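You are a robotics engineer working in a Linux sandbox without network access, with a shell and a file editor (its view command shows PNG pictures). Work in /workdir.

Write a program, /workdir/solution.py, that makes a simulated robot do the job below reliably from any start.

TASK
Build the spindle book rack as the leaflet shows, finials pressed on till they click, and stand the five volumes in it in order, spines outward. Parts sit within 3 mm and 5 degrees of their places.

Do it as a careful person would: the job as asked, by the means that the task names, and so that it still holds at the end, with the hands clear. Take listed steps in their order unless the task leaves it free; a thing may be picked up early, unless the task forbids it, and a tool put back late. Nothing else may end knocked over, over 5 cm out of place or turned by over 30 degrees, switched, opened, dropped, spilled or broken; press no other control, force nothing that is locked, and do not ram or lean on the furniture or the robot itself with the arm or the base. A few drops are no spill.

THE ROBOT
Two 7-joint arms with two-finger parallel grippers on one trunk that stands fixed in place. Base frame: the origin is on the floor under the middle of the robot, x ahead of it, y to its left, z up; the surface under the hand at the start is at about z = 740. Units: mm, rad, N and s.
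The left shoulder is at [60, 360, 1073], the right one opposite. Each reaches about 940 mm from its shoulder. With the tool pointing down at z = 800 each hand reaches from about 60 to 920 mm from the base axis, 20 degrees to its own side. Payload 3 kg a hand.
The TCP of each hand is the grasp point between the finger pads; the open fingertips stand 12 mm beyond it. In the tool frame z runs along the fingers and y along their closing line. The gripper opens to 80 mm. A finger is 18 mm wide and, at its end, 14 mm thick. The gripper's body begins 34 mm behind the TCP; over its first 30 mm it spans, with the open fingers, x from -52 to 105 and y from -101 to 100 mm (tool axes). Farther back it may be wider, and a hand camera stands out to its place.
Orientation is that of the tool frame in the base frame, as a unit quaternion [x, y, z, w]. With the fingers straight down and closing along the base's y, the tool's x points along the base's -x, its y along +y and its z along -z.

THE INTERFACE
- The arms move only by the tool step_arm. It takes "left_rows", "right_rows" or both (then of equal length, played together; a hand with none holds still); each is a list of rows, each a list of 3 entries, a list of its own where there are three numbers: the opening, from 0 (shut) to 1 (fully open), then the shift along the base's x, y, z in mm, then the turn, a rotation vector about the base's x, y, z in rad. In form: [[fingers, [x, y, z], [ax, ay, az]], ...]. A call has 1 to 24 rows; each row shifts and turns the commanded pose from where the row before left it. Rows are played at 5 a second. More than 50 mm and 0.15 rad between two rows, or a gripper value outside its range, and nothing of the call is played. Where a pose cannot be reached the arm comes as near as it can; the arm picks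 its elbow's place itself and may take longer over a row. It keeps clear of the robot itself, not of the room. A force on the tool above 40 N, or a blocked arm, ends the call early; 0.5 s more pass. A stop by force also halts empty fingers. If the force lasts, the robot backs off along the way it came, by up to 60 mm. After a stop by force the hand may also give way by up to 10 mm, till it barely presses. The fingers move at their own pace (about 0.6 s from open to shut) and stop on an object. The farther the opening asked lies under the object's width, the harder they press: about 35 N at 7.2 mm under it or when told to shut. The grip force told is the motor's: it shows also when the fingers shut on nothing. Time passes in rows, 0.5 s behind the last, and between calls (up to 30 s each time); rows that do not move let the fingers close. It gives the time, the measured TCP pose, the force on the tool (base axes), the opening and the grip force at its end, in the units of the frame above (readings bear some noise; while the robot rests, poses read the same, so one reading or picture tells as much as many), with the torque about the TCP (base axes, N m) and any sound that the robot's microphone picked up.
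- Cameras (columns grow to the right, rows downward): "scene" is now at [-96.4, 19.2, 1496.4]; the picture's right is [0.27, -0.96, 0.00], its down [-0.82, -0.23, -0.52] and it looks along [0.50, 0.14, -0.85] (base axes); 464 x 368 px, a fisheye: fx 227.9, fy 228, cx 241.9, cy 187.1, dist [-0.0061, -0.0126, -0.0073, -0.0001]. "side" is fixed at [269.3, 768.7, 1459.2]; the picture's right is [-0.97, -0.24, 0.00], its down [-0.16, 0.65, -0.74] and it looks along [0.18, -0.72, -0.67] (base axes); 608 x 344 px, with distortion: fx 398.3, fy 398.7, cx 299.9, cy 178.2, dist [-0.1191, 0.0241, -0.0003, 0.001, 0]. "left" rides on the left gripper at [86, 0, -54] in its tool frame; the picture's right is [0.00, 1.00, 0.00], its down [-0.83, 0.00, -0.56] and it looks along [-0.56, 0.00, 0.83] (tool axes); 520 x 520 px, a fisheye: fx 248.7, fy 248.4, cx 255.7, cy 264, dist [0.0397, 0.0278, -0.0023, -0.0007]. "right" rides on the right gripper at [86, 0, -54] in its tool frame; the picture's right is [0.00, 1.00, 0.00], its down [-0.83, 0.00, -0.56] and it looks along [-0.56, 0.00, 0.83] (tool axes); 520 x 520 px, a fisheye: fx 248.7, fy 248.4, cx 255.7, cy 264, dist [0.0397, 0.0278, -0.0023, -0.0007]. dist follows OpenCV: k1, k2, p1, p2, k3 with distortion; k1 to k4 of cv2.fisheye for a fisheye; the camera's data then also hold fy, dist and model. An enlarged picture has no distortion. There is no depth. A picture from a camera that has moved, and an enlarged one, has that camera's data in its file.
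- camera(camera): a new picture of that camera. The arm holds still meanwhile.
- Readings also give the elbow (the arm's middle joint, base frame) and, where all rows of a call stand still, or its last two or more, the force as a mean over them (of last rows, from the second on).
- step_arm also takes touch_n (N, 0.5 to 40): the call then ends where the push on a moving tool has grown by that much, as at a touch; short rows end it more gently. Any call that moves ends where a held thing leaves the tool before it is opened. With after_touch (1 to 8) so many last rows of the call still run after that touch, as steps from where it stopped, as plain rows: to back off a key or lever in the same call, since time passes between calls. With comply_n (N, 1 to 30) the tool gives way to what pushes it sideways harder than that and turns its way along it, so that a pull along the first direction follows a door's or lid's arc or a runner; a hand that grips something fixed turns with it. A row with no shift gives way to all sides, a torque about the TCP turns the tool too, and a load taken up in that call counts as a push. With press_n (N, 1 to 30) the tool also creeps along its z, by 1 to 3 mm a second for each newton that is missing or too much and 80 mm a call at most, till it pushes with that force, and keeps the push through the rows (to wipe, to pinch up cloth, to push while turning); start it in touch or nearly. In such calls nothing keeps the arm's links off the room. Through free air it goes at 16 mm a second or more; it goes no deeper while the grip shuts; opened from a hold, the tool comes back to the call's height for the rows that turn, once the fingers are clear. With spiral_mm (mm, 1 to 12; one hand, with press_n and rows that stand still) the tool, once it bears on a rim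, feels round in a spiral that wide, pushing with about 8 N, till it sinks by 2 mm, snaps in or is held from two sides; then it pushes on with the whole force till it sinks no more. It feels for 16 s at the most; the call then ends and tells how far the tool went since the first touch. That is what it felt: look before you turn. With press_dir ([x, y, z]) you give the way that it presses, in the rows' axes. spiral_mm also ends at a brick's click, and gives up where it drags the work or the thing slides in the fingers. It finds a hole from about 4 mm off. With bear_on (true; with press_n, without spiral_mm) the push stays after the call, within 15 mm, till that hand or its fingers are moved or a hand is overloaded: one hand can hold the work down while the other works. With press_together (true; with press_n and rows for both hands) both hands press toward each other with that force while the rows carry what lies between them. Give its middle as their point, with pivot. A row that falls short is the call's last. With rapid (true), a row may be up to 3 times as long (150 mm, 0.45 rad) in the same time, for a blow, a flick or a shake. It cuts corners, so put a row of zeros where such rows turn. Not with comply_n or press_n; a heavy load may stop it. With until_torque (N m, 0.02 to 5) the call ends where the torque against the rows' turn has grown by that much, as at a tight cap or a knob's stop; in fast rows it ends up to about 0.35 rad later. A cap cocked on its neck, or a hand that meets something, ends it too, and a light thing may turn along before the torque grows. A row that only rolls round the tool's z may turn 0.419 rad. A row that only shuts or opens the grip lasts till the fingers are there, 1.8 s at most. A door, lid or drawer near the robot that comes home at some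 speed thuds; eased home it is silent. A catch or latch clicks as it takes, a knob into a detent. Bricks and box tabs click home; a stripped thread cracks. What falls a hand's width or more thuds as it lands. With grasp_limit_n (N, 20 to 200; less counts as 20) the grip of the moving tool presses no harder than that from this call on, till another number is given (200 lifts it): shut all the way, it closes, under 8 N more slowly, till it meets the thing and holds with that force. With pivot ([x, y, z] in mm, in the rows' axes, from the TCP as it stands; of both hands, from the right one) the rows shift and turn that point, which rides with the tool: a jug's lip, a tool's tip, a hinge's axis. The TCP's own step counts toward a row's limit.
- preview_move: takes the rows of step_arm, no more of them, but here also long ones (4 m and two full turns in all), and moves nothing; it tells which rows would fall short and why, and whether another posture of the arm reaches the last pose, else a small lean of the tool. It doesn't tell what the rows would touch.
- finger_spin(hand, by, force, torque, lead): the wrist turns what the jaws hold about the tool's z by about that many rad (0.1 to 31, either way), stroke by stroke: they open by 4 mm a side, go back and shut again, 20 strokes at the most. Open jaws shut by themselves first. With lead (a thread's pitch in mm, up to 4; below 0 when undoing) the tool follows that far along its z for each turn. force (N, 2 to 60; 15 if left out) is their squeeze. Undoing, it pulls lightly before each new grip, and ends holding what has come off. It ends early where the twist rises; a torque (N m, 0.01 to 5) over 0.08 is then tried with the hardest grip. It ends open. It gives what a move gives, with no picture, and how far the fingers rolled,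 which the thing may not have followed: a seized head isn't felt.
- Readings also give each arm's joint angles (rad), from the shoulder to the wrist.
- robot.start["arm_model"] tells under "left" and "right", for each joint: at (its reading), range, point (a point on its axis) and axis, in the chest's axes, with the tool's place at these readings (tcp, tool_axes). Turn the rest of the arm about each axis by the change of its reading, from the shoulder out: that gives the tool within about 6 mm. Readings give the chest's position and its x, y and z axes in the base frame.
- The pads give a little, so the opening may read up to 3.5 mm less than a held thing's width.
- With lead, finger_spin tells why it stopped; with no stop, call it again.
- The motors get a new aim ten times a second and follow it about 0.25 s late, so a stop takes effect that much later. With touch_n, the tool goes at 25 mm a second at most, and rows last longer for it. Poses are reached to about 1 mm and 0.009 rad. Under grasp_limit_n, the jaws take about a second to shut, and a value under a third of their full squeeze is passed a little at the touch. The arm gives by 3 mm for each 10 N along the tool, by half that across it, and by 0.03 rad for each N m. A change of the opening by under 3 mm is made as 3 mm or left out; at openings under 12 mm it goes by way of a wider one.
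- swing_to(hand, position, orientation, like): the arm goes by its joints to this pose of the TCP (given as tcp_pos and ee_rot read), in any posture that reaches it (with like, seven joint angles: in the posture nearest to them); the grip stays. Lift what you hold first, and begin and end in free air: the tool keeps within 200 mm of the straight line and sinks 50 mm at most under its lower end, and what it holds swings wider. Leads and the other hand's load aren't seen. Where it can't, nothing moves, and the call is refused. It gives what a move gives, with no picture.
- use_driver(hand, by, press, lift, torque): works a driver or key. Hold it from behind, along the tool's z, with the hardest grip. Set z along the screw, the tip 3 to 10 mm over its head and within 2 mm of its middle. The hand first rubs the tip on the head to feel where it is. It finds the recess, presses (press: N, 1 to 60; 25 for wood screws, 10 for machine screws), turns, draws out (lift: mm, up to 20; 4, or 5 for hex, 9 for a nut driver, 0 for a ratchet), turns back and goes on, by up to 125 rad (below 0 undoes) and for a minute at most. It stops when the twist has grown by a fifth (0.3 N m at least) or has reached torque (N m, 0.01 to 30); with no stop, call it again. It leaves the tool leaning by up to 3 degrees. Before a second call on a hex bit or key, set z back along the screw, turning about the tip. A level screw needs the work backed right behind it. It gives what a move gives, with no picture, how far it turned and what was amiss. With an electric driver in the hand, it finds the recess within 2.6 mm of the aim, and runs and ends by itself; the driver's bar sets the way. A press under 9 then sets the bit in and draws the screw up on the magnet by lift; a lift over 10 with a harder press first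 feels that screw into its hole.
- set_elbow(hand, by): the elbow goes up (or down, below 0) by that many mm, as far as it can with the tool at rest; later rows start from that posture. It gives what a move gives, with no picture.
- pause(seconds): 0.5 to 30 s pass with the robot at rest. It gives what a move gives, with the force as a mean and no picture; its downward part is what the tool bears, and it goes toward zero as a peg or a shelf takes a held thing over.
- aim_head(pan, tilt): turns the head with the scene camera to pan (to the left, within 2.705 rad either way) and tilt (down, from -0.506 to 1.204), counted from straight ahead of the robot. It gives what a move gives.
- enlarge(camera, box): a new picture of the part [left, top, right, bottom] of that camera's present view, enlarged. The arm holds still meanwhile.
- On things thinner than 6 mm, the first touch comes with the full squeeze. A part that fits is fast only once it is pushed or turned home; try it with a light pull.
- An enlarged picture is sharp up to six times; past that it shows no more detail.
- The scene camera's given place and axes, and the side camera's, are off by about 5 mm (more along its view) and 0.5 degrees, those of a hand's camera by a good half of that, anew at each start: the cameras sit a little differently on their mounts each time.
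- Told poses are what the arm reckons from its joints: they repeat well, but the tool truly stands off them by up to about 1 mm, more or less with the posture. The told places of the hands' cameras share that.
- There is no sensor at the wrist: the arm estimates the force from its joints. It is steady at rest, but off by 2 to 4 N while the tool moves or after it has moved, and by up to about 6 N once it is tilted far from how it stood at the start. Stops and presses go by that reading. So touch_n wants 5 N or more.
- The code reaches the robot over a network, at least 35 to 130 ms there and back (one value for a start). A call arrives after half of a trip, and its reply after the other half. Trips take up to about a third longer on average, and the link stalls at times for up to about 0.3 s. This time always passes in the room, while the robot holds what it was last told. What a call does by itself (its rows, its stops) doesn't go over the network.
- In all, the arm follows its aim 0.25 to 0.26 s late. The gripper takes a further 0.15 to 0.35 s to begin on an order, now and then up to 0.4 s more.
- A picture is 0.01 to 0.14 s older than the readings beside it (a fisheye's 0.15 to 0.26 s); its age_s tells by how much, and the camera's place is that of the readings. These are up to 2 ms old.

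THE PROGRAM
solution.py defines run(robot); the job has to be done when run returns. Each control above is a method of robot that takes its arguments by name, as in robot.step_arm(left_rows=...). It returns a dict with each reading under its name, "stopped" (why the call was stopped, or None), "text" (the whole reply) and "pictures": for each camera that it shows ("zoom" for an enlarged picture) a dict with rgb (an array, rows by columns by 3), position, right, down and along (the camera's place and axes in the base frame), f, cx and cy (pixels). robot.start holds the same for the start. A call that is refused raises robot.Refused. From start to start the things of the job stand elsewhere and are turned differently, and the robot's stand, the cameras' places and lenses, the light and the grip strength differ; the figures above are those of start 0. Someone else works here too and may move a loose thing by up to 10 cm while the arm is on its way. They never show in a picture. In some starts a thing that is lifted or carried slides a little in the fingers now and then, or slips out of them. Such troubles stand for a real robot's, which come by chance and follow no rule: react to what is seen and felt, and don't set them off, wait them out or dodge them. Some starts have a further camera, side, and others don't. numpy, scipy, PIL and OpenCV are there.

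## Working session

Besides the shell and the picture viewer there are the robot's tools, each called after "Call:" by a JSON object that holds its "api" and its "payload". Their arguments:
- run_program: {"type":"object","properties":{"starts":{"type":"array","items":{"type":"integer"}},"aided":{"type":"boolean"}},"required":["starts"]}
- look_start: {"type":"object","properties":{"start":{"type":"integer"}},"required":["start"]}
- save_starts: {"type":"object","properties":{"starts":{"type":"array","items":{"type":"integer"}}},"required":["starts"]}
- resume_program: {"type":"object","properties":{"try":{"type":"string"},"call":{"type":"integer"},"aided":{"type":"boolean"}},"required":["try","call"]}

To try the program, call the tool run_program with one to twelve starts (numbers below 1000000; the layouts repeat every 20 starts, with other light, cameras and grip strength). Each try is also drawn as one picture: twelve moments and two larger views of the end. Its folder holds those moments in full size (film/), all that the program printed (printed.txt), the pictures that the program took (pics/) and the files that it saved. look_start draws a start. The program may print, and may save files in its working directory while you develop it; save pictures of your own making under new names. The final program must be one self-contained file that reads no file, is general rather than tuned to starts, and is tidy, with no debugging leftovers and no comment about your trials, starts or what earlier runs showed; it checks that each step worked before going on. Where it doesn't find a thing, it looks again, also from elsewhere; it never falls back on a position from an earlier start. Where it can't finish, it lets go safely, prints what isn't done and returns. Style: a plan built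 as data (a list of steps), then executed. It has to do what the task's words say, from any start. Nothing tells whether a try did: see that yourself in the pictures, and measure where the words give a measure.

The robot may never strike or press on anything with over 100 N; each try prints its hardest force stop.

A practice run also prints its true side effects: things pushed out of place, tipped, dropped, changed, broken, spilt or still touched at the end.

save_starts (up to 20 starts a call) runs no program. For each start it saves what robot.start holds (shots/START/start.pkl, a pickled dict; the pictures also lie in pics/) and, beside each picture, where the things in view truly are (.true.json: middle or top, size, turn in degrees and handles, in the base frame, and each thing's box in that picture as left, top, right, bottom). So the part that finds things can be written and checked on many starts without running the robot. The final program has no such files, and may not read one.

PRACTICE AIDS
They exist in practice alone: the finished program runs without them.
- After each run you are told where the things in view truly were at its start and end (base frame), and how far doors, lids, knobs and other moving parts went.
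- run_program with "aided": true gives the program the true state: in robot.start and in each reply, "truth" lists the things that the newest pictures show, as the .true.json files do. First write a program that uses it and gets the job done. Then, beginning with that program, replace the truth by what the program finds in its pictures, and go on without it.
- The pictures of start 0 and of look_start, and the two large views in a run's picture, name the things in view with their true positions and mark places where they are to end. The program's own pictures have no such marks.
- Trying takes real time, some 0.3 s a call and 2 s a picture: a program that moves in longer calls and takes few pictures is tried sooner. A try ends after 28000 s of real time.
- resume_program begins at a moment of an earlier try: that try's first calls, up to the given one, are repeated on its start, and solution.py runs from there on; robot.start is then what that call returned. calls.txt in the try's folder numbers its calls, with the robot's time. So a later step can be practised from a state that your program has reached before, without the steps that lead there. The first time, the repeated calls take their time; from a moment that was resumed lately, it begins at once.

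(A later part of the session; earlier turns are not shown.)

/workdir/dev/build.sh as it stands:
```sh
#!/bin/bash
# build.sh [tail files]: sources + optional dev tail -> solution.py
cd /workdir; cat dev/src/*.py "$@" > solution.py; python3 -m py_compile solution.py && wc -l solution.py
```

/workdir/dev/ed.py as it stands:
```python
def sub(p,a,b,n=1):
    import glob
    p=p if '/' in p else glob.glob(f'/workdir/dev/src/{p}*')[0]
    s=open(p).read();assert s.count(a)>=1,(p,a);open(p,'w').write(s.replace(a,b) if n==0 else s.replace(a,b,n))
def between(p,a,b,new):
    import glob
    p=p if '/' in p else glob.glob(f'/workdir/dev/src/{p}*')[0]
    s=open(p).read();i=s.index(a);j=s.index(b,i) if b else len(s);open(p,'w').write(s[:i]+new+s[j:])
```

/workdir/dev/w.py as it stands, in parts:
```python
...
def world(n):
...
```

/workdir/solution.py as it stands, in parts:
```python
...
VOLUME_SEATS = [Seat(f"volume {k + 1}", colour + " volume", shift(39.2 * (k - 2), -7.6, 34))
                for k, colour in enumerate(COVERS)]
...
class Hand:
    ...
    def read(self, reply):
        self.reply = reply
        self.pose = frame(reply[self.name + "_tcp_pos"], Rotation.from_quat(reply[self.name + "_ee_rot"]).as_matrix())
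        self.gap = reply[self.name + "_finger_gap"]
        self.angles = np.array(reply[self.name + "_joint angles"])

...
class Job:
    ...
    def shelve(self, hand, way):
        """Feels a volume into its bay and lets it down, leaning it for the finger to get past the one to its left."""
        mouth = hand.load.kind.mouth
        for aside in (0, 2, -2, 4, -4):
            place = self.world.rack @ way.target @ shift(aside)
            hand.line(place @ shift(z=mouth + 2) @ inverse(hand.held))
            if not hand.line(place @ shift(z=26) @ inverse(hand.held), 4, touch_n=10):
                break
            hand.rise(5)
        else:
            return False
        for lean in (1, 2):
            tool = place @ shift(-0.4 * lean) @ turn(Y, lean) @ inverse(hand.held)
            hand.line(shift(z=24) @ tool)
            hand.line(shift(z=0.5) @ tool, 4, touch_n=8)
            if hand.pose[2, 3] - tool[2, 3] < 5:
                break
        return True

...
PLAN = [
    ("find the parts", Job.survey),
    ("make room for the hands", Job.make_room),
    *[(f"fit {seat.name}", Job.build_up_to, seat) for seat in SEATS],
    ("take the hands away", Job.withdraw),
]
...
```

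Call:
{"api": "run_program", "payload": {"starts": [458,459,460,461,462,463,464,465,466,467,468,469], "aided": true}}

```text
start 458: the program ran to its end; ended at 1488 s after 967 calls; force stops 0; side effects: none; picture: runs/091_start458/film.png
truly, at the start (base frame, mm): rack base middle [658.0, 18.0, 757.0], turned -93.0 degrees; spindle middle [745.0, -160.0, 796.0], turned 0.0 degrees; spindle middle [745.0, -210.0, 796.0], turned 0.0 degrees; spindle middle [745.0, -260.0, 796.0], turned 0.0 degrees; spindle middle [745.0, -310.0, 796.0], turned 0.0 degrees; long rail middle [531.0, -61.0, 747.0], turned -95.0 degrees; short rail middle [435.0, 174.0, 747.0], turned -164.0 degrees; short rail middle [475.0, -75.0, 747.0], turned -11.0 degrees; divider middle [649.0, -168.0, 784.0], turned -93.0 degrees; divider middle [647.0, -215.0, 784.0], turned -93.0 degrees; divider middle [644.0, -263.0, 784.0], turned -93.0 degrees; divider middle [642.0, -311.0, 784.0], turned -93.0 degrees; red volume middle [713.0, 331.0, 817.0], turned -90.0 degrees; blue volume middle [577.0, 232.0, 817.0], turned -90.0 degrees; yellow volume middle [713.0, 265.0, 817.0], turned -90.0 degrees; green volume middle [713.0, 199.0, 817.0], turned -90.0 degrees
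truly, at the end (base frame, mm): rack base middle [646.0, 19.0, 757.0], turned -93.0 degrees; spindle middle [707.0, 118.0, 808.0], turned 43.0 degrees; spindle middle [698.0, -85.0, 808.0], turned 12.0 degrees; spindle middle [596.0, 123.0, 808.0], turned 43.0 degrees; spindle middle [586.0, -80.0, 808.0], turned 27.0 degrees; long rail middle [703.0, 16.0, 839.0], turned -93.0 degrees; short rail middle [642.0, -83.0, 839.0], turned -93.0 degrees; short rail middle [652.0, 121.0, 839.0], turned -93.0 degrees; divider middle [641.0, 79.0, 796.0], turned -93.0 degrees; divider middle [639.0, 39.0, 796.0], turned -93.0 degrees; divider middle [638.0, 0.0, 796.0], turned -93.0 degrees; divider middle [636.0, -40.0, 796.0], turned -93.0 degrees; red volume middle [642.0, 98.0, 845.0], turned -93.0 degrees; blue volume middle [641.0, 59.0, 845.0], turned -93.0 degrees; yellow volume middle [638.0, 20.0, 845.0], turned -93.0 degrees; green volume middle [636.0, -20.0, 845.0], turned -93.0 degrees
off: 0 clicks 4 324 MB

start 459: the program ran to its end; ended at 1625 s after 1039 calls; force stops 0; side effects: none; picture: runs/091_start459/film.png
truly, at the start (base frame, mm): rack base middle [507.0, 35.0, 757.0], turned -91.0 degrees; spindle middle [595.0, -160.0, 796.0], turned 0.0 degrees; spindle middle [595.0, -210.0, 796.0], turned 0.0 degrees; spindle middle [595.0, -260.0, 796.0], turned 0.0 degrees; spindle middle [595.0, -310.0, 796.0], turned 0.0 degrees; long rail middle [391.0, 30.0, 747.0], turned -87.0 degrees; short rail middle [342.0, 86.0, 747.0], turned -6.0 degrees; short rail middle [302.0, -255.0, 747.0], turned -149.0 degrees; divider middle [454.0, -146.0, 784.0], turned -74.0 degrees; divider middle [467.0, -193.0, 784.0], turned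 -74.0 degrees; divider middle [480.0, -239.0, 784.0], turned -74.0 degrees; divider middle [493.0, -285.0, 784.0], turned -74.0 degrees; red volume middle [563.0, 331.0, 817.0], turned -90.0 degrees; blue volume middle [427.0, 232.0, 817.0], turned -90.0 degrees; yellow volume middle [563.0, 265.0, 817.0], turned -90.0 degrees; green volume middle [563.0, 199.0, 817.0], turned -90.0 degrees
truly, at the end (base frame, mm): rack base middle [495.0, 35.0, 757.0], turned -90.0 degrees; spindle middle [552.0, 137.0, 808.0], turned 75.0 degrees; spindle middle [551.0, -67.0, 808.0], turned 15.0 degrees; spindle middle [440.0, 138.0, 808.0], turned 44.0 degrees; spindle middle [439.0, -66.0, 808.0], turned 44.0 degrees; long rail middle [552.0, 35.0, 839.0], turned -90.0 degrees; short rail middle [495.0, -67.0, 839.0], turned -91.0 degrees; short rail middle [496.0, 137.0, 839.0], turned -90.0 degrees; divider middle [487.0, 95.0, 796.0], turned -90.0 degrees; divider middle [488.0, 55.0, 796.0], turned -91.0 degrees; divider middle [487.0, 16.0, 796.0], turned -90.0 degrees; divider middle [487.0, -24.0, 796.0], turned -90.0 degrees; red volume middle [488.0, 113.0, 845.0], turned -90.0 degrees; blue volume middle [488.0, 74.0, 845.0], turned -91.0 degrees; yellow volume middle [489.0, 37.0, 845.0], turned -91.0 degrees; green volume middle [487.0, -4.0, 845.0], turned -91.0 degrees
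off: volume 3:[-2.0, 2.0, 0.0]t0 1 clicks 4 323 MB

start 460: the program ran to its end; ended at 1541 s after 1010 calls; force stops 0; side effects: none; picture: runs/091_start460/film.png
truly, at the start (base frame, mm): rack base middle [518.0, 125.0, 757.0], turned -90.0 degrees; spindle middle [580.0, -64.0, 796.0], turned 1.0 degrees; spindle middle [581.0, -114.0, 796.0], turned 1.0 degrees; spindle middle [581.0, -164.0, 796.0], turned 1.0 degrees; spindle middle [582.0, -214.0, 796.0], turned 1.0 degrees; long rail middle [361.0, 132.0, 747.0], turned -78.0 degrees; short rail middle [299.0, 255.0, 747.0], turned 1.0 degrees; short rail middle [337.0, -110.0, 747.0], turned 163.0 degrees; divider middle [478.0, -110.0, 784.0], turned -90.0 degrees; divider middle [478.0, -158.0, 784.0], turned -90.0 degrees; divider middle [478.0, -206.0, 784.0], turned -90.0 degrees; divider middle [478.0, -254.0, 784.0], turned -90.0 degrees; red volume middle [553.0, 432.0, 817.0], turned -95.0 degrees; blue volume middle [409.0, 346.0, 817.0], turned -95.0 degrees; yellow volume middle [547.0, 366.0, 817.0], turned -95.0 degrees; green volume middle [541.0, 300.0, 817.0], turned -95.0 degrees
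truly, at the end (base frame, mm): rack base middle [500.0, 125.0, 757.0], turned -90.0 degrees; spindle middle [556.0, 227.0, 808.0], turned -46.0 degrees; spindle middle [556.0, 24.0, 808.0], turned 13.0 degrees; spindle middle [444.0, 227.0, 808.0], turned 45.0 degrees; spindle middle [444.0, 23.0, 808.0], turned 30.0 degrees; long rail middle [556.0, 125.0, 839.0], turned -90.0 degrees; short rail middle [500.0, 24.0, 839.0], turned -90.0 degrees; short rail middle [500.0, 227.0, 839.0], turned -90.0 degrees; divider middle [491.0, 184.0, 796.0], turned -90.0 degrees; divider middle [492.0, 145.0, 796.0], turned -90.0 degrees; divider middle [492.0, 106.0, 796.0], turned -90.0 degrees; divider middle [492.0, 66.0, 796.0], turned -90.0 degrees; red volume middle [493.0, 203.0, 845.0], turned -90.0 degrees; blue volume middle [492.0, 165.0, 845.0], turned -90.0 degrees; yellow volume middle [490.0, 125.0, 845.0], turned -90.0 degrees; green volume middle [492.0, 87.0, 845.0], turned -90.0 degrees
off: 0 clicks 4 326 MB

start 461: the program ran to its end; ended at 1755 s after 1094 calls; force stops 0; side effects: none; picture: runs/091_start461/film.png
truly, at the start (base frame, mm): rack base middle [510.0, 18.0, 757.0], turned 86.0 degrees; spindle middle [595.0, -164.0, 796.0], turned -4.0 degrees; spindle middle [592.0, -214.0, 796.0], turned -4.0 degrees; spindle middle [588.0, -264.0, 796.0], turned -4.0 degrees; spindle middle [585.0, -314.0, 796.0], turned -4.0 degrees; long rail middle [352.0, 43.0, 747.0], turned -87.0 degrees; short rail middle [288.0, -11.0, 747.0], turned -14.0 degrees; short rail middle [322.0, -290.0, 747.0], turned 176.0 degrees; divider middle [485.0, -163.0, 784.0], turned -90.0 degrees; divider middle [485.0, -211.0,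 784.0], turned -90.0 degrees; divider middle [485.0, -259.0, 784.0], turned -90.0 degrees; divider middle [485.0, -307.0, 784.0], turned -90.0 degrees; red volume middle [553.0, 338.0, 817.0], turned -98.0 degrees; blue volume middle [405.0, 259.0, 817.0], turned -98.0 degrees; yellow volume middle [544.0, 273.0, 817.0], turned -98.0 degrees; green volume middle [535.0, 207.0, 817.0], turned -98.0 degrees
truly, at the end (base frame, mm): rack base middle [510.0, 18.0, 757.0], turned 86.0 degrees; spindle middle [448.0, -80.0, 808.0], turned 11.0 degrees; spindle middle [461.0, 124.0, 808.0], turned 42.0 degrees; spindle middle [560.0, -87.0, 808.0], turned 12.0 degrees; spindle middle [573.0, 117.0, 808.0], turned -48.0 degrees; long rail middle [455.0, 22.0, 839.0], turned -94.0 degrees; short rail middle [504.0, -83.0, 839.0], turned 86.0 degrees; short rail middle [517.0, 120.0, 839.0], turned 86.0 degrees; divider middle [515.0, -41.0, 796.0], turned -94.0 degrees; divider middle [517.0, -2.0, 796.0], turned -94.0 degrees; divider middle [520.0, 37.0, 796.0], turned -94.0 degrees; divider middle [523.0, 77.0, 796.0], turned -94.0 degrees; red volume middle [514.0, -63.0, 845.0], turned 86.0 degrees; blue volume middle [515.0, -21.0, 845.0], turned 87.0 degrees; yellow volume middle [519.0, 16.0, 845.0], turned 86.0 degrees; green volume middle [522.0, 57.0, 845.0], turned 86.0 degrees
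off: 0 clicks 4 321 MB

start 462: the program ran to its end; ended at 1794 s after 1187 calls; force stops 0; side effects: none; picture: runs/091_start462/film.png
truly, at the start (base frame, mm): rack base middle [727.0, 135.0, 757.0], turned -90.0 degrees; spindle middle [795.0, -60.0, 796.0], turned 0.0 degrees; spindle middle [795.0, -110.0, 796.0], turned 0.0 degrees; spindle middle [795.0, -160.0, 796.0], turned 0.0 degrees; spindle middle [795.0, -210.0, 796.0], turned 0.0 degrees; long rail middle [506.0, -25.0, 747.0], turned 89.0 degrees; short rail middle [494.0, 235.0, 747.0], turned 8.0 degrees; short rail middle [457.0, -10.0, 747.0], turned -179.0 degrees; divider middle [675.0, -48.0, 784.0], turned -87.0 degrees; divider middle [678.0, -96.0, 784.0], turned -87.0 degrees; divider middle [680.0, -144.0, 784.0], turned -87.0 degrees; divider middle [682.0, -192.0, 784.0], turned -87.0 degrees; red volume middle [746.0, 451.0, 817.0], turned -86.0 degrees; blue volume middle [617.0, 344.0, 817.0], turned -86.0 degrees; yellow volume middle [750.0, 385.0, 817.0], turned -86.0 degrees; green volume middle [754.0, 319.0, 817.0], turned -86.0 degrees
truly, at the end (base frame, mm): rack base middle [699.0, 135.0, 757.0], turned -90.0 degrees; spindle middle [755.0, 237.0, 808.0], turned 80.0 degrees; spindle middle [756.0, 33.0, 808.0], turned 13.0 degrees; spindle middle [643.0, 237.0, 808.0], turned 46.0 degrees; spindle middle [644.0, 33.0, 808.0], turned 16.0 degrees; long rail middle [756.0, 135.0, 839.0], turned 90.0 degrees; short rail middle [701.0, 33.0, 839.0], turned -90.0 degrees; short rail middle [699.0, 237.0, 839.0], turned -90.0 degrees; divider middle [691.0, 194.0, 796.0], turned -89.0 degrees; divider middle [691.0, 155.0, 796.0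], turned -90.0 degrees; divider middle [692.0, 116.0, 796.0], turned -90.0 degrees; divider middle [692.0, 76.0, 796.0], turned -90.0 degrees; red volume middle [691.0, 214.0, 845.0], turned -90.0 degrees; blue volume middle [691.0, 175.0, 845.0], turned -90.0 degrees; yellow volume middle [691.0, 137.0, 845.0], turned -90.0 degrees; green volume middle [692.0, 95.0, 845.0], turned -90.0 degrees
off: 0 clicks 4 323 MB

start 463: the program ran to its end; ended at 1771 s after 1155 calls; force stops 0; side effects: none; picture: runs/091_start463/film.png
truly, at the start (base frame, mm): rack base middle [562.0, 72.0, 757.0], turned -93.0 degrees; spindle middle [635.0, -91.0, 796.0], turned 0.0 degrees; spindle middle [635.0, -141.0, 796.0], turned 0.0 degrees; spindle middle [636.0, -191.0, 796.0], turned 0.0 degrees; spindle middle [636.0, -241.0, 796.0], turned 0.0 degrees; long rail middle [385.0, 73.0, 747.0], turned 89.0 degrees; short rail middle [357.0, -124.0, 747.0], turned 149.0 degrees; short rail middle [391.0, -313.0, 747.0], turned -140.0 degrees; divider middle [522.0, -107.0, 784.0], turned -89.0 degrees; divider middle [522.0, -155.0, 784.0], turned -89.0 degrees; divider middle [523.0, -203.0, 784.0], turned -89.0 degrees; divider middle [523.0, -251.0, 784.0], turned -89.0 degrees; red volume middle [606.0, 397.0, 817.0], turned -95.0 degrees; blue volume middle [461.0, 312.0, 817.0], turned -95.0 degrees; yellow volume middle [600.0, 332.0, 817.0], turned -95.0 degrees; green volume middle [594.0, 266.0, 817.0], turned -95.0 degrees
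truly, at the end (base frame, mm): rack base middle [552.0, 73.0, 757.0], turned -92.0 degrees; spindle middle [612.0, 173.0, 808.0], turned -33.0 degrees; spindle middle [604.0, -31.0, 808.0], turned 12.0 degrees; spindle middle [500.0, 178.0, 808.0], turned 44.0 degrees; spindle middle [492.0, -26.0, 808.0], turned 29.0 degrees; long rail middle [608.0, 71.0, 839.0], turned 88.0 degrees; short rail middle [556.0, 175.0, 839.0], turned -92.0 degrees; short rail middle [548.0, -29.0, 839.0], turned -92.0 degrees; divider middle [546.0, 133.0, 796.0], turned -92.0 degrees; divider middle [544.0, 93.0, 796.0], turned -92.0 degrees; divider middle [542.0, 54.0, 796.0], turned -93.0 degrees; divider middle [541.0, 15.0, 796.0], turned -93.0 degrees; red volume middle [547.0, 155.0, 845.0], turned -92.0 degrees; blue volume middle [545.0, 113.0, 845.0], turned -92.0 degrees; yellow volume middle [543.0, 75.0, 845.0], turned -92.0 degrees; green volume middle [542.0, 34.0, 845.0], turned -92.0 degrees
off: volume 1:[-3.4, 0.1, 0.0]t0 1 clicks 4 319 MB

start 464: the program ran to its end; ended at 2162 s after 1348 calls; force stops 1, the hardest at 40 N; side effects: none; picture: runs/091_start464/film.png
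truly, at the start (base frame, mm): rack base middle [531.0, 10.0, 757.0], turned -86.0 degrees; spindle middle [597.0, -169.0, 796.0], turned -6.0 degrees; spindle middle [592.0, -219.0, 796.0], turned -6.0 degrees; spindle middle [587.0, -268.0, 796.0], turned -6.0 degrees; spindle middle [582.0, -318.0, 796.0], turned -6.0 degrees; long rail middle [408.0, 46.0, 747.0], turned -85.0 degrees; short rail middle [321.0, 140.0, 747.0], turned 169.0 degrees; short rail middle [302.0, -346.0, 747.0], turned -7.0 degrees; divider middle [459.0, -204.0, 784.0], turned -90.0 degrees; divider middle [459.0, -252.0, 784.0], turned -90.0 degrees; divider middle [459.0, -300.0, 784.0], turned -90.0 degrees; divider middle [459.0, -348.0, 784.0], turned -90.0 degrees; red volume middle [557.0, 336.0, 817.0], turned -89.0 degrees; blue volume middle [424.0, 234.0, 817.0], turned -89.0 degrees; yellow volume middle [559.0, 270.0, 817.0], turned -89.0 degrees; green volume middle [561.0, 204.0, 817.0], turned -89.0 degrees
truly, at the end (base frame, mm): rack base middle [494.0, 8.0, 757.0], turned -86.0 degrees; spindle middle [544.0, 113.0, 808.0], turned 34.0 degrees; spindle middle [557.0, -90.0, 808.0], turned 17.0 degrees; spindle middle [432.0, 106.0, 808.0], turned 48.0 degrees; spindle middle [445.0, -98.0, 808.0], turned 18.0 degrees; long rail middle [551.0, 12.0, 839.0], turned -86.0 degrees; short rail middle [488.0, 110.0, 839.0], turned -86.0 degrees; short rail middle [501.0, -94.0, 839.0], turned -86.0 degrees; divider middle [482.0, 66.0, 796.0], turned -86.0 degrees; divider middle [485.0, 27.0, 796.0], turned -86.0 degrees; divider middle [488.0, -12.0, 796.0], turned -86.0 degrees; divider middle [490.0, -52.0, 796.0], turned -86.0 degrees; red volume middle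 [481.0, 87.0, 845.0], turned -87.0 degrees; blue volume middle [483.0, 47.0, 845.0], turned -87.0 degrees; yellow volume middle [486.0, 8.0, 845.0], turned -86.0 degrees; green volume middle [489.0, -33.0, 845.0], turned -86.0 degrees
off: 0 clicks 4 352 MB

start 465: the program ran to its end; ended at 1450 s after 962 calls; force stops 0; side effects: none; picture: runs/091_start465/film.png
truly, at the start (base frame, mm): rack base middle [717.0, 52.0, 757.0], turned -90.0 degrees; spindle middle [795.0, -110.0, 796.0], turned 0.0 degrees; spindle middle [795.0, -160.0, 796.0], turned 0.0 degrees; spindle middle [795.0, -210.0, 796.0], turned 0.0 degrees; spindle middle [795.0, -260.0, 796.0], turned 0.0 degrees; long rail middle [591.0, 9.0, 747.0], turned -91.0 degrees; short rail middle [486.0, 97.0, 747.0], turned -4.0 degrees; short rail middle [526.0, -152.0, 747.0], turned 93.0 degrees; divider middle [684.0, -135.0, 784.0], turned -91.0 degrees; divider middle [684.0, -183.0, 784.0], turned -91.0 degrees; divider middle [683.0, -231.0, 784.0], turned -91.0 degrees; divider middle [682.0, -279.0, 784.0], turned -91.0 degrees; red volume middle [763.0, 381.0, 817.0], turned -90.0 degrees; blue volume middle [627.0, 282.0, 817.0], turned -90.0 degrees; yellow volume middle [763.0, 315.0, 817.0], turned -90.0 degrees; green volume middle [763.0, 249.0, 817.0], turned -90.0 degrees
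truly, at the end (base frame, mm): rack base middle [697.0, 52.0, 757.0], turned -90.0 degrees; spindle middle [753.0, 154.0, 808.0], turned 45.0 degrees; spindle middle [752.0, -50.0, 808.0], turned 15.0 degrees; spindle middle [642.0, 154.0, 808.0], turned 31.0 degrees; spindle middle [641.0, -50.0, 808.0], turned 15.0 degrees; long rail middle [753.0, 52.0, 839.0], turned -90.0 degrees; short rail middle [697.0, -50.0, 839.0], turned -90.0 degrees; short rail middle [697.0, 154.0, 839.0], turned -90.0 degrees; divider middle [690.0, 111.0, 796.0], turned -90.0 degrees; divider middle [689.0, 72.0, 796.0], turned -90.0 degrees; divider middle [689.0, 32.0, 796.0], turned -90.0 degrees; divider middle [689.0, -7.0, 796.0], turned -90.0 degrees; red volume middle [689.0, 131.0, 845.0], turned -91.0 degrees; blue volume middle [689.0, 93.0, 845.0], turned -90.0 degrees; yellow volume middle [690.0, 54.0, 845.0], turned -90.0 degrees; green volume middle [689.0, 12.0, 845.0], turned -90.0 degrees
off: 0 clicks 4 311 MB

start 466: the program ran to its end; ended at 1511 s after 975 calls; force stops 0; side effects: none; picture: runs/091_start466/film.png
truly, at the start (base frame, mm): rack base middle [582.0, 58.0, 757.0], turned -92.0 degrees; spindle middle [645.0, -110.0, 796.0], turned 0.0 degrees; spindle middle [645.0, -160.0, 796.0], turned 0.0 degrees; spindle middle [645.0, -210.0, 796.0], turned 0.0 degrees; spindle middle [645.0, -260.0, 796.0], turned 0.0 degrees; long rail middle [454.0, 96.0, 747.0], turned -101.0 degrees; short rail middle [383.0, 153.0, 747.0], turned -175.0 degrees; short rail middle [374.0, -89.0, 747.0], turned 49.0 degrees; divider middle [549.0, -152.0, 784.0], turned -94.0 degrees; divider middle [545.0, -200.0, 784.0],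 turned -94.0 degrees; divider middle [542.0, -248.0, 784.0], turned -94.0 degrees; divider middle [539.0, -296.0, 784.0], turned -94.0 degrees; red volume middle [605.0, 395.0, 817.0], turned -90.0 degrees; blue volume middle [469.0, 296.0, 817.0], turned -90.0 degrees; yellow volume middle [605.0, 329.0, 817.0], turned -90.0 degrees; green volume middle [605.0, 263.0, 817.0], turned -90.0 degrees
truly, at the end (base frame, mm): rack base middle [546.0, 61.0, 757.0], turned -91.0 degrees; spindle middle [605.0, 161.0, 808.0], turned -46.0 degrees; spindle middle [600.0, -43.0, 808.0], turned 13.0 degrees; spindle middle [493.0, 163.0, 808.0], turned 29.0 degrees; spindle middle [488.0, -40.0, 808.0], turned 28.0 degrees; long rail middle [603.0, 59.0, 839.0], turned -91.0 degrees; short rail middle [544.0, -42.0, 839.0], turned -91.0 degrees; short rail middle [550.0, 162.0, 839.0], turned -91.0 degrees; divider middle [539.0, 120.0, 796.0], turned -91.0 degrees; divider middle [539.0, 81.0, 796.0], turned -91.0 degrees; divider middle [538.0, 41.0, 796.0], turned -91.0 degrees; divider middle [537.0, 2.0, 796.0], turned -92.0 degrees; red volume middle [540.0, 141.0, 845.0], turned -91.0 degrees; blue volume middle [539.0, 100.0, 845.0], turned -91.0 degrees; yellow volume middle [538.0, 61.0, 845.0], turned -91.0 degrees; green volume middle [538.0, 21.0, 845.0], turned -91.0 degrees
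off: 0 clicks 4 312 MB

start 467: the program ran to its end; ended at 1425 s after 945 calls; force stops 0; side effects: none; picture: runs/091_start467/film.png
truly, at the start (base frame, mm): rack base middle [516.0, 64.0, 757.0], turned -91.0 degrees; spindle middle [592.0, -97.0, 796.0], turned 0.0 degrees; spindle middle [593.0, -147.0, 796.0], turned 0.0 degrees; spindle middle [593.0, -197.0, 796.0], turned 0.0 degrees; spindle middle [593.0, -247.0, 796.0], turned 0.0 degrees; long rail middle [376.0, 34.0, 747.0], turned -89.0 degrees; short rail middle [330.0, 152.0, 747.0], turned 0.0 degrees; short rail middle [551.0, -326.0, 747.0], turned -81.0 degrees; divider middle [480.0, -101.0, 784.0], turned -90.0 degrees; divider middle [480.0, -149.0, 784.0], turned -90.0 degrees; divider middle [480.0, -197.0, 784.0], turned -90.0 degrees; divider middle [480.0, -245.0, 784.0], turned -90.0 degrees; red volume middle [549.0, 393.0, 817.0], turned -92.0 degrees; blue volume middle [410.0, 298.0, 817.0], turned -92.0 degrees; yellow volume middle [547.0, 327.0, 817.0], turned -92.0 degrees; green volume middle [545.0, 261.0, 817.0], turned -92.0 degrees
truly, at the end (base frame, mm): rack base middle [496.0, 65.0, 757.0], turned -91.0 degrees; spindle middle [554.0, 166.0, 808.0], turned 44.0 degrees; spindle middle [550.0, -38.0, 808.0], turned 13.0 degrees; spindle middle [442.0, 168.0, 808.0], turned 44.0 degrees; spindle middle [437.0, -36.0, 808.0], turned 30.0 degrees; long rail middle [552.0, 64.0, 839.0], turned -91.0 degrees; short rail middle [498.0, 167.0, 839.0], turned -91.0 degrees; short rail middle [494.0, -38.0, 839.0], turned -91.0 degrees; divider middle [488.0, 124.0, 796.0], turned -91.0 degrees; divider middle [487.0, 84.0, 796.0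], turned -91.0 degrees; divider middle [487.0, 45.0, 796.0], turned -91.0 degrees; divider middle [486.0, 6.0, 796.0], turned -91.0 degrees; red volume middle [489.0, 144.0, 845.0], turned -91.0 degrees; blue volume middle [489.0, 106.0, 845.0], turned -91.0 degrees; yellow volume middle [488.0, 64.0, 845.0], turned -91.0 degrees; green volume middle [488.0, 25.0, 845.0], turned -91.0 degrees
off: 0 clicks 4 327 MB

start 468: the program ran to its end; ended at 1836 s after 1169 calls; force stops 0; side effects: none; picture: runs/091_start468/film.png
truly, at the start (base frame, mm): rack base middle [720.0, 34.0, 757.0], turned -93.0 degrees; spindle middle [777.0, -172.0, 796.0], turned 0.0 degrees; spindle middle [777.0, -222.0, 796.0], turned 0.0 degrees; spindle middle [777.0, -272.0, 796.0], turned 0.0 degrees; spindle middle [777.0, -322.0, 796.0], turned 0.0 degrees; long rail middle [590.0, 50.0, 747.0], turned -84.0 degrees; short rail middle [522.0, 94.0, 747.0], turned 12.0 degrees; short rail middle [510.0, -310.0, 747.0], turned -8.0 degrees; divider middle [654.0, -151.0, 784.0], turned -87.0 degrees; divider middle [656.0, -199.0, 784.0], turned -87.0 degrees; divider middle [658.0, -247.0, 784.0], turned -87.0 degrees; divider middle [661.0, -295.0, 784.0], turned -87.0 degrees; red volume middle [750.0, 340.0, 817.0], turned -92.0 degrees; blue volume middle [611.0, 244.0, 817.0], turned -92.0 degrees; yellow volume middle [748.0, 274.0, 817.0], turned -92.0 degrees; green volume middle [747.0, 208.0, 817.0], turned -92.0 degrees
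truly, at the end (base frame, mm): rack base middle [702.0, 35.0, 757.0], turned -93.0 degrees; spindle middle [763.0, 134.0, 808.0], turned 57.0 degrees; spindle middle [753.0, -69.0, 808.0], turned 16.0 degrees; spindle middle [652.0, 139.0, 808.0], turned 57.0 degrees; spindle middle [641.0, -64.0, 808.0], turned 26.0 degrees; long rail middle [759.0, 32.0, 839.0], turned -93.0 degrees; short rail middle [708.0, 136.0, 839.0], turned -93.0 degrees; short rail middle [697.0, -67.0, 839.0], turned -93.0 degrees; divider middle [697.0, 95.0, 796.0], turned -93.0 degrees; divider middle [696.0, 55.0, 796.0], turned -93.0 degrees; divider middle [693.0, 16.0, 796.0], turned -93.0 degrees; divider middle [691.0, -24.0, 796.0], turned -93.0 degrees; red volume middle [698.0, 113.0, 845.0], turned -93.0 degrees; blue volume middle [698.0, 74.0, 845.0], turned -93.0 degrees; yellow volume middle [694.0, 35.0, 845.0], turned -92.0 degrees; green volume middle [692.0, -3.0, 845.0], turned -93.0 degrees
off: 0 clicks 4 325 MB

start 469: the program ran to its end; ended at 1480 s after 951 calls; force stops 0; side effects: none; picture: runs/091_start469/film.png
truly, at the start (base frame, mm): rack base middle [543.0, 124.0, 757.0], turned 91.0 degrees; spindle middle [640.0, -100.0, 796.0], turned 1.0 degrees; spindle middle [641.0, -150.0, 796.0], turned 1.0 degrees; spindle middle [642.0, -200.0, 796.0], turned 1.0 degrees; spindle middle [643.0, -250.0, 796.0], turned 1.0 degrees; long rail middle [315.0, 135.0, 747.0], turned -87.0 degrees; short rail middle [409.0, 182.0, 747.0], turned 21.0 degrees; short rail middle [355.0, -95.0, 747.0], turned 94.0 degrees; divider middle [519.0, -58.0, 784.0], turned -88.0 degrees; divider middle [521.0, -106.0, 784.0], turned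 -88.0 degrees; divider middle [523.0, -154.0, 784.0], turned -88.0 degrees; divider middle [524.0, -202.0, 784.0], turned -88.0 degrees; red volume middle [613.0, 431.0, 817.0], turned -90.0 degrees; blue volume middle [477.0, 332.0, 817.0], turned -90.0 degrees; yellow volume middle [613.0, 365.0, 817.0], turned -90.0 degrees; green volume middle [613.0, 299.0, 817.0], turned -90.0 degrees
truly, at the end (base frame, mm): rack base middle [543.0, 124.0, 757.0], turned 91.0 degrees; spindle middle [490.0, 21.0, 808.0], turned 16.0 degrees; spindle middle [485.0, 224.0, 808.0], turned 46.0 degrees; spindle middle [602.0, 23.0, 808.0], turned 16.0 degrees; spindle middle [597.0, 227.0, 808.0], turned 46.0 degrees; long rail middle [488.0, 123.0, 839.0], turned -89.0 degrees; short rail middle [542.0, 226.0, 839.0], turned 91.0 degrees; short rail middle [545.0, 21.0, 839.0], turned 91.0 degrees; divider middle [553.0, 65.0, 796.0], turned -89.0 degrees; divider middle [551.0, 104.0, 796.0], turned -89.0 degrees; divider middle [551.0, 143.0, 796.0], turned -89.0 degrees; divider middle [550.0, 183.0, 796.0], turned -89.0 degrees; red volume middle [552.0, 43.0, 845.0], turned 91.0 degrees; blue volume middle [552.0, 85.0, 845.0], turned 91.0 degrees; yellow volume middle [552.0, 125.0, 845.0], turned 91.0 degrees; green volume middle [551.0, 161.0, 845.0], turned 91.0 degrees
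off: 0 clicks 4 318 MB
```

```bash
cd /workdir; grep "FINAL" runs/091_start463/log.txt | cut -c7- | tr '\n' ';'; echo; awk '/install volume 1/{f=1} /install volume 3/{f=0} f' runs/091_start463/log.txt | grep -v "lift_elbow\|swing_back" | cut -c1-170 | head -48; echo ------; grep -n -B7 -A6 "STOP.*\(above\|40\b\)" runs/091_start464/log.txt | cut -c1-210 | head -40; grep -h '!!' runs/091_*/log.txt | sed 's/^ *//' | sort | uniq -c
```

```text
divider 1 [-1.0, -0.1, 0.0] 0;divider 2 [-0.1, -0.7, 0.0] 0;divider 3 [-0.3, -1.3, 0.0] 0;divider 4 [-0.5, -1.0, 0.0] 0;back left spindle [-0.5, 0.5, 0.0] 0;back right spindle [0.6, -0.4, 0.0] 0;front left spindle [-1.6, 0.4, 0.0] 0;front right spindle [-0.5, -0.5, 0.0] 0;back rail [0.0, 0.0, 0.0] 0;left rail [-0.6, 0.5, 0.0] 0;right rail [0.6, -0.4, 0.0] 0;volume 1 [-3.4, 0.1, 0.0] 0;volume 2 [-0.5, -0.4, 0.0] 0;volume 3 [-1.7, -1.1, 0.0] 0;volume 4 [0.1, -0.6, 0.0] 0;
#976 install volume 1
 #976 grasp red volume(606.0,397.7,746.0|-95.4) Way[left c2.9 [606.0, 398.0, 882.0] yaw-5 lean[0.0, 0.0] rel0.0]
  resting @985 s0.96 d[0.1, 0.8, -0.1] r[0.0, 0.0, 0.2]
  -> None gap24.0 
 #989 bring left volume 1
  #992 watch_rack left
   load @994 s0.87 d[0.1, 0.0, 0.7] r[0.0, 0.0, -0.0] T[-0.9, 0.7, -0.7] y-1 t0
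   re_rack @994 s0.70 d[-0.1, 0.5, 0.1] r[0.0, 0.0, 0.2] T[0.5, 0.1, 0.6] y0 t0
   -> True  
  -> Way[left c1.5 [547.0, 151.0, 911.0] yaw-3 lean[-0.0, 0.0] rel1]  
 #994 aim left volume 1 Way[left c1.5 [547.0, 151.0, 911.0] yaw-3 lean[-0.0, 0.0] rel1]
  load @999 s0.78 d[-0.1, 0.0, -0.2] r[-0.0, -0.0, 0.0] T[-0.6, 0.4, -0.3] y-0 t0
  re_rack @999 s0.64 d[-0.2, 0.3, 0.2] r[0.0, 0.0, -0.1] T[0.3, -0.1, 0.6] y0 t0
  load @1002 s0.73 d[-0.1, 0.0, -0.1] r[-0.0, 0.0, 0.0] T[-1.0, -0.0, 0.3] y0 t1
  re_rack @1002 s0.64 d[-0.4, 0.1, -0.2] r[0.0, 0.0, 0.2] T[-0.1, -0.5, 1.0] y0 t0
  load @1005 s0.77 d[-0.0, 0.0, -0.0] r[-0.0, 0.0, -0.0] T[-0.5, -0.2, -0.5] y0 t0
  re_rack @1005 s0.64 d[0.1, -0.0, -0.2] r[0.0, 0.0, -0.0] T[-0.0, -0.4, 0.9] y0 t0
 #1005 shelve left Way[left c1.5 [547.0, 151.0, 911.0] yaw-3 lean[-0.0, 0.0] rel1]
  -> True F[-0.8, 1.4, 0.6] gap24.0 
 #1011 inspect left volume 1
  re_rack @1013 s0.65 d[0.2, -0.2, 0.1] r[0.0, 0.0, -0.1] T[0.3, -0.1, 0.7] y0 t0
  inspect @1013 s0.78 d[-2.0, -0.6, -0.1] r[-0.3, -0.3, 0.4] T[-0.2, 3.2, -0.1] y0 t0
  -> (-2.0,-0.6,-0.1|0.4)  
#1013 install volume 2
 #1013 grasp blue volume(461.3,311.9,746.0|-95.4) Way[left c3.9 [461.0, 312.0, 882.0] yaw-5 lean[0.0, 0.0] rel0.0]
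  resting @1019 s0.92 d[-0.0, 0.9, -0.1] r[0.0, 0.0, 0.0]
  -> None gap24.0 
 #1023 bring left volume 2
  #1026 watch_rack left
   load @1028 s0.83 d[0.1, -0.0, 0.4] r[-0.0, 0.0, 0.0] T[-1.3, 0.6, -0.6] y0 t0
   re_rack @1028 s0.68 d[0.4, 0.6, 0.1] r[0.0, 0.0, 0.1] T[-0.3, 0.3, 0.6] y0 t0
   -> True  
  -> Way[left c1.5 [546.0, 113.0, 911.0] yaw-2 lean[0.0, 0.0] rel1]  
 #1028 aim left volume 2 Way[left c1.5 [546.0, 113.0, 911.0] yaw-2 lean[0.0, 0.0] rel1]
  load @1033 s0.77 d[-0.2, 0.0, -0.2] r[-0.0, -0.0, 0.0] T[-1.1, -0.2, 0.2] y-0 t0
  re_rack @1033 s0.64 d[0.2, -0.5, -0.2] r[0.0, 0.0, 0.0] T[0.2, 0.5, 1.0] y0 t0
  load @1036 s0.75 d[-0.0, 0.0, 0.0] r[-0.0, 0.0, 0.0] T[-0.5, 0.3, -0.1] y0 t0
  re_rack @1036 s0.64 d[-0.3, 0.3, -0.3] r[0.0, 0.0, -0.1] T[-0.0, 0.2, 1.1] y0 t0
 #1036 shelve left Way[left c1.5 [546.0, 113.0, 911.0] yaw-2 lean[0.0, 0.0] rel1]
  -> True F[-0.8, 1.8, -0.1] gap24.0 
 #1042 inspect left volume 2
  re_rack @1044 s0.58 d[-0.2, -0.3, 0.2] r[0.0, 0.0, -0.0] T[0.3, -0.0, 0.6] y0 t0
  inspect @1044 s0.85 d[0.2, -0.1, 0.1] r[-0.2, -0.1, -0.1] T[-0.7, 0.5, -0.2] y0 t0
  -> (0.2,-0.1,0.1|-0.1)  
------
567-  -> (Way[right c10.0 [314.0, -418.0, 755.0] yaw16 lean[0.0, 20.0] rel0.0],Way[right c3.6 [344.0, -40.0, 756.0] yaw-8 lean[-0.0, 22.0] rel0.0])  
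568- #1006 relocate finial(334.0,-409.7,748.1|-164.0) Way[right c10.0 [314.0, -418.0, 755.0] yaw16 lean[0.0, 20.0] rel0.0] Way[right c3.6 [344.0, -40.0, 756.0] yaw-8 lean[-0.0, 22.0] rel0.0]
569-  #1006 grasp finial(334.0,-409.7,748.1|-164.0) Way[right c10.0 [314.0, -418.0, 755.0] yaw16 lean[0.0, 20.0] rel0.0]
570-   resting @1012 s0.69 d[0.0, -0.2, 0.4] r[-0.0, -0.0, 0.0]
571-   resting @1012 s0.67 d[-0.0, -0.1, -0.3] r[-1.4, 0.0, 0.1]
572-   resting @1012 s0.36 d[1.4, -1.1, 26.3] r[-166.8, -0.0, 8.7]
573-   _finial @1012 s0.69 d[0.0, -0.2, 0.4] r[-0.0, -0.0, 0.0]
574:   #1014 step_arm {'touch_n': 8} STOP stopped in row 5 (right hand): the force on the tool passed its limit at 40 N (the readings are from after the stop); the commanded pose is now the measured one SOUND N
575-   -> None gap17.8 
576-  #1016 set_down Way[right c3.6 [344.0, -40.0, 756.0] yaw-8 lean[-0.0, 22.0] rel0.0]
577-   #1017 lift_elbow right (314.5,-417.0,779.2|-164.6) q [0.5, 0.2, -0.6] -> [0.5, 0.2, -0.6] plan [-0.2, 0.1, -0.0] 0.1
578-   #1020 swing_back right (314.0,-417.5,957.1|-164.6) q [0.4, -0.6, -0.5] -> [-0.1, -0.5, -0.0] plan [-0.1, -0.5, 0.0] 0.2
579-   load @1026 s0.63 d[0.0, 0.0, 0.0] r[0.0, -0.0, 0.0]
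580-   resting @1031 s0.66 d[0.0, -0.9, 0.9] r[0.5, 0.0, -0.0]
      1 !! the blue volume slipped out of the jaws
      3 !! the fingers met something on their way to the long rail
      3 !! the finial is not where it was
     30 !! the finial lies otherwise than it did
      6 !! the finial slipped out of the jaws
      3 !! the long rail is not where it was
      2 !! the rack is not where it was
      9 !! the right arm does not reach that far
      2 !! the short rail slipped out of the jaws
      2 !! the spindle slipped out of the jaws
      6 !! there is no room for the hand at the front right finial
```

```bash
cd /workdir && cat dev/books.py | head -30; dev/py dev/books.py 091; dev/py dev/books.py 088
```

```text
import glob,re,sys,numpy as np
np.set_printoptions(precision=2,suppress=True,linewidth=150)
rows=[]
for f in sorted(sum((glob.glob(f'/workdir/runs/{a}*/log.txt') for a in sys.argv[1:]),[])):
    B={};k=None
    for l in open(f):
        m=re.match(r'#\d+ install volume (\d)',l)
        if m:k=int(m[1])
        if k and ' grasp ' in l:B[k]=dict(d=[],hand='left' in l,way=re.search(r'yaw\S+ lean\S+ \S+',l)[0])
        m=re.search(r'(load|inspect|re_rack) @\d+ s\S+ d\[(\S+), (\S+), (\S+)\] r\[(\S+), (\S+), (\S+)\](?: T\[(\S+), (\S+), (\S+)\])?',l)
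        if m and k in B:
            v=[float(x) if x else np.nan for x in m.groups()[1:]]
            if m[1]=='load':B[k]['d'].append(v)
            elif m[1]=='inspect':B[k]['i']=v
            elif 'i' not in B[k] and 'sh' not in B[k]:B[k]['r']=v
        if k in B and ' shelve ' in l:B[k]['sh']=re.search(r'yaw\S+ lean\S+ \S+',l)[0]
        m=re.match(r'FINAL volume (\d) \[(\S+), (\S+), (\S+)\]',l)
        if m and int(m[1]) in B and abs(float(m[2]))<9:
            b=B[int(m[1])];d=np.array(b['d'])
            rows.append([int(m[1]),b['hand'],float(m[2]),float(m[3]),d[:,1].sum(),d[0,1],d[:,2].sum(),d[:,3].sum(),d[-1,6],b['r'][6],b['i'][0],b['i'][1]])
            if '-v' in sys.argv and np.hypot(*rows[-1][2:4])>2:print(f.split('/')[-2][-3:],np.array(rows[-1]),b['sh'])
a=np.array(rows);print('k hand Fx Fy sumdy dy0 sumdz sumrx Tload Track ix iy',len(a));print('mean',a.mean(0));print('sd  ',a.std(0));print('corr Fy',np.corrcoef(a.T)[3]);print('corr Fx',np.corrcoef(a.T)[2])
for k in range(1,5):print(k,a[a[:,0]==k][:,2:4].mean(0),a[a[:,0]==k][:,2:4].std(0))
print('sd Fy+sumdy',(a[:,3]+a[:,4]).std(),(a[:,3]+a[:,4]).mean(),'Fy-iy',(a[:,3]-a[:,11]).std(),(a[:,3]-a[:,11]).mean(),'Fx-ix',(a[:,2]-a[:,10]).std(),(a[:,2]-a[:,10]).mean())
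k hand Fx Fy sumdy dy0 sumdz sumrx Tload Track ix iy 48
mean [ 2.5   0.92 -0.48  0.07  0.    0.    0.05  0.   -0.23 -0.23 -0.35  0.12]
sd   [1.12 0.28 1.11 0.77 0.01 0.01 1.95 0.   0.56 0.6  0.88 0.73]
corr Fy [-0.12 -0.1   0.08  1.   -0.01 -0.01 -0.     nan -0.21 -0.2   0.21  0.36]
corr Fx [ 0.3  -0.04  1.    0.08 -0.04 -0.04  0.01   nan -0.1  -0.09  0.25 -0.01]
1 [-0.96  0.12] [1.23 0.67]
2 [-0.42  0.32] [0.75 0.66]
3 [-0.66 -0.18] [1.1 1. ]
4 [0.11 0.02] [1.01 0.61]
sd Fy+sumdy 0.7716746534863856 0.06875 Fy-iy 0.8507247727020113 -0.05416666666666664 Fx-ix 1.226400489123444 -0.12708333333333335
k hand Fx Fy sumdy dy0 sumdz sumrx Tload Track ix iy 44
mean [ 2.5   0.98 -0.25  0.21  0.    0.    0.12  0.   -0.38 -0.24 -0.29  0.33]
sd   [1.12 0.15 0.78 0.79 0.   0.   1.01 0.   0.59 0.53 0.94 0.95]
corr Fy [-0.12  0.18  0.01  1.     nan   nan  0.1    nan  0.2  -0.17  0.17  0.47]
corr Fx [ 0.14 -0.11  1.    0.01   nan   nan  0.13   nan  0.08  0.08  0.07 -0.03]
1 [-0.5  0.4] [0.84 0.91]
2 [-0.19  0.27] [0.42 0.75]
3 [-0.1  -0.05] [1.07 0.62]
4 [-0.21  0.24] [0.59 0.78]
sd Fy+sumdy 0.7893008727783056 0.21363636363636368 Fy-iy 0.9081927381270876 -0.11363636363636363 Fx-ix 1.1771301247434425 0.04318181818181819
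numpy/lib/_function_base_impl.py:3065: RuntimeWarning: invalid value encountered in divide
  c /= stddev[:, None]
numpy/lib/_function_base_impl.py:3066: RuntimeWarning: invalid value encountered in divide
  c /= stddev[None, :]
numpy/lib/_function_base_impl.py:3065: RuntimeWarning: invalid value encountered in divide
  c /= stddev[:, None]
numpy/lib/_function_base_impl.py:3066: RuntimeWarning: invalid value encountered in divide
  c /= stddev[None, :]
```

```bash
cd /workdir && dev/py - <<'EOF'
from ed import *
sub('60','        for lean in (1, 2):\n','        for lean in (1, 2) if any(map(self.world.seated, VOLUME_SEATS)) else (0,):\n')
EOF
dev/build.sh; python3 -c "import ast;ast.parse(open('solution.py').read())"; awk 'length>120{print FILENAME":"FNR}' solution.py; python3 tmp/names.py | head -20; head -32 solution.py; cat dev/src/70_run.py; echo ----; grep -n -i "truth\|pickle\|open(\|log(\|print(" solution.py; grep -n -i "#.*\(trial\|start [0-9]\|earlier run\|debug\|todo\)" solution.py; rm -rf tmp/src_bak13; cp -r dev/src tmp/src_bak13; cp solution.py tmp/solution_final_candidate.py; md5sum solution.py
```

```text
2535 solution.py
unused local before prism
unused local after prism
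unused local radii lathed
unused local middle guises
unused local line edge_steps
unused local along edge_steps
unused local k gather
unused local k genexpr
unused local change staging
unused local elbow link_gaps
unused local every reaches
unused local base staging
unused local screens name_volumes
unused local cover name_volumes
unused local points seam
unused local x seam
unused local middle laid
unused local tools ways_to_take
unused local costs ways_to_take
unused local place ways_to_take
import contextlib
import copy
import itertools
from dataclasses import dataclass

import cv2
import numpy as np
from scipy import fft
from scipy.spatial import KDTree
from scipy.spatial.transform import Rotation

# ---------------------------------------------------------------- geometry
# Poses are 4 x 4 matrices in the base frame, lengths are mm, named angles are degrees.

X, Y, Z = np.eye(3)


def frame(position=(0, 0, 0), rotation=np.eye(3)):
    pose = np.eye(4)
    pose[:3, :3], pose[:3, 3] = rotation, position
    return pose


def shift(x=0.0, y=0.0, z=0.0):
    return frame((x, y, z))


def spin(rotvec):
    return Rotation.from_rotvec(rotvec).as_matrix()


def rotvec(rotation):


# ---------------------------------------------------------------- the plan

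PLAN = [
    ("find the parts", Job.survey),
    ("make room for the hands", Job.make_room),
    *[(f"fit {seat.name}", Job.build_up_to, seat) for seat in SEATS],
    ("take the hands away", Job.withdraw),
]


def run(robot):
    job = Job(robot)
    for done, (name, *step) in enumerate(PLAN):
        try:
            job.attempt(*step)
        except Exception as trouble:  # whatever it was, the hands let go safely
            job.abandon()
            print(f"Could not {name}: {trouble}.")
            print("Not done:", ", ".join(name for name, *_ in PLAN[done:]))
            return
    print("The rack is built and the five volumes stand in it.")
----
571:        r, g, b = np.moveaxis(np.log(cv2.GaussianBlur(picture["rgb"].astype(np.float32), (0, 0), 0.7) + 6), -1, 0)
665:            return trust * np.log(met + 0.15).sum(1) - 0.5 * ((guess + changes) ** 2).sum(1)
2532:            print(f"Could not {name}: {trouble}.")
2533:            print("Not done:", ", ".join(name for name, *_ in PLAN[done:]))
2535:    print("The rack is built and the five volumes stand in it.")
7a2b813dc72421bcb55405f9f9862d1a  solution.py
```

```bash
cd /workdir && python3 - <<'EOF'
p='dev/src/10_geometry.py';s=open(p).read()
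open(p,'w').write('''"""Builds the spindle book rack and stands the five volumes in it.

Each part is found by fitting its edges to the pictures of the hands' cameras. PLAN, at the end of the file, lists the
steps; each is checked by sight, touch or sound, and after a trouble the robot takes stock and tries it again.
"""

'''+s)
EOF
dev/build.sh; head -9 solution.py; awk 'length>120{print FILENAME":"FNR}' solution.py; cd /tmp && python3 -c "
import runpy;m=runpy.run_path('/workdir/solution.py');print([s[0] for s in m['PLAN']])"; cd /workdir; cp solution.py tmp/solution_final_candidate.py; md5sum solution.py
```

```text
2541 solution.py
"""Builds the spindle book rack and stands the five volumes in it.

Each part is found by fitting its edges to the pictures of the hands' cameras. PLAN, at the end of the file, lists the
steps; each is checked by sight, touch or sound, and after a trouble the robot takes stock and tries it again.
"""

import contextlib
import copy
import itertools
['find the parts', 'make room for the hands', 'fit divider 1', 'fit divider 2', 'fit divider 3', 'fit divider 4', 'fit back left spindle', 'fit back right spindle', 'fit front left spindle', 'fit front right spindle', 'fit back rail', 'fit left rail', 'fit right rail', 'fit back left finial', 'fit back right finial', 'fit front left finial', 'fit front right finial', 'fit volume 1', 'fit volume 2', 'fit volume 3', 'fit volume 4', 'fit volume 5', 'take the hands away']
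377d8ac0834eab58579be42f00cde5c3  solution.py
```

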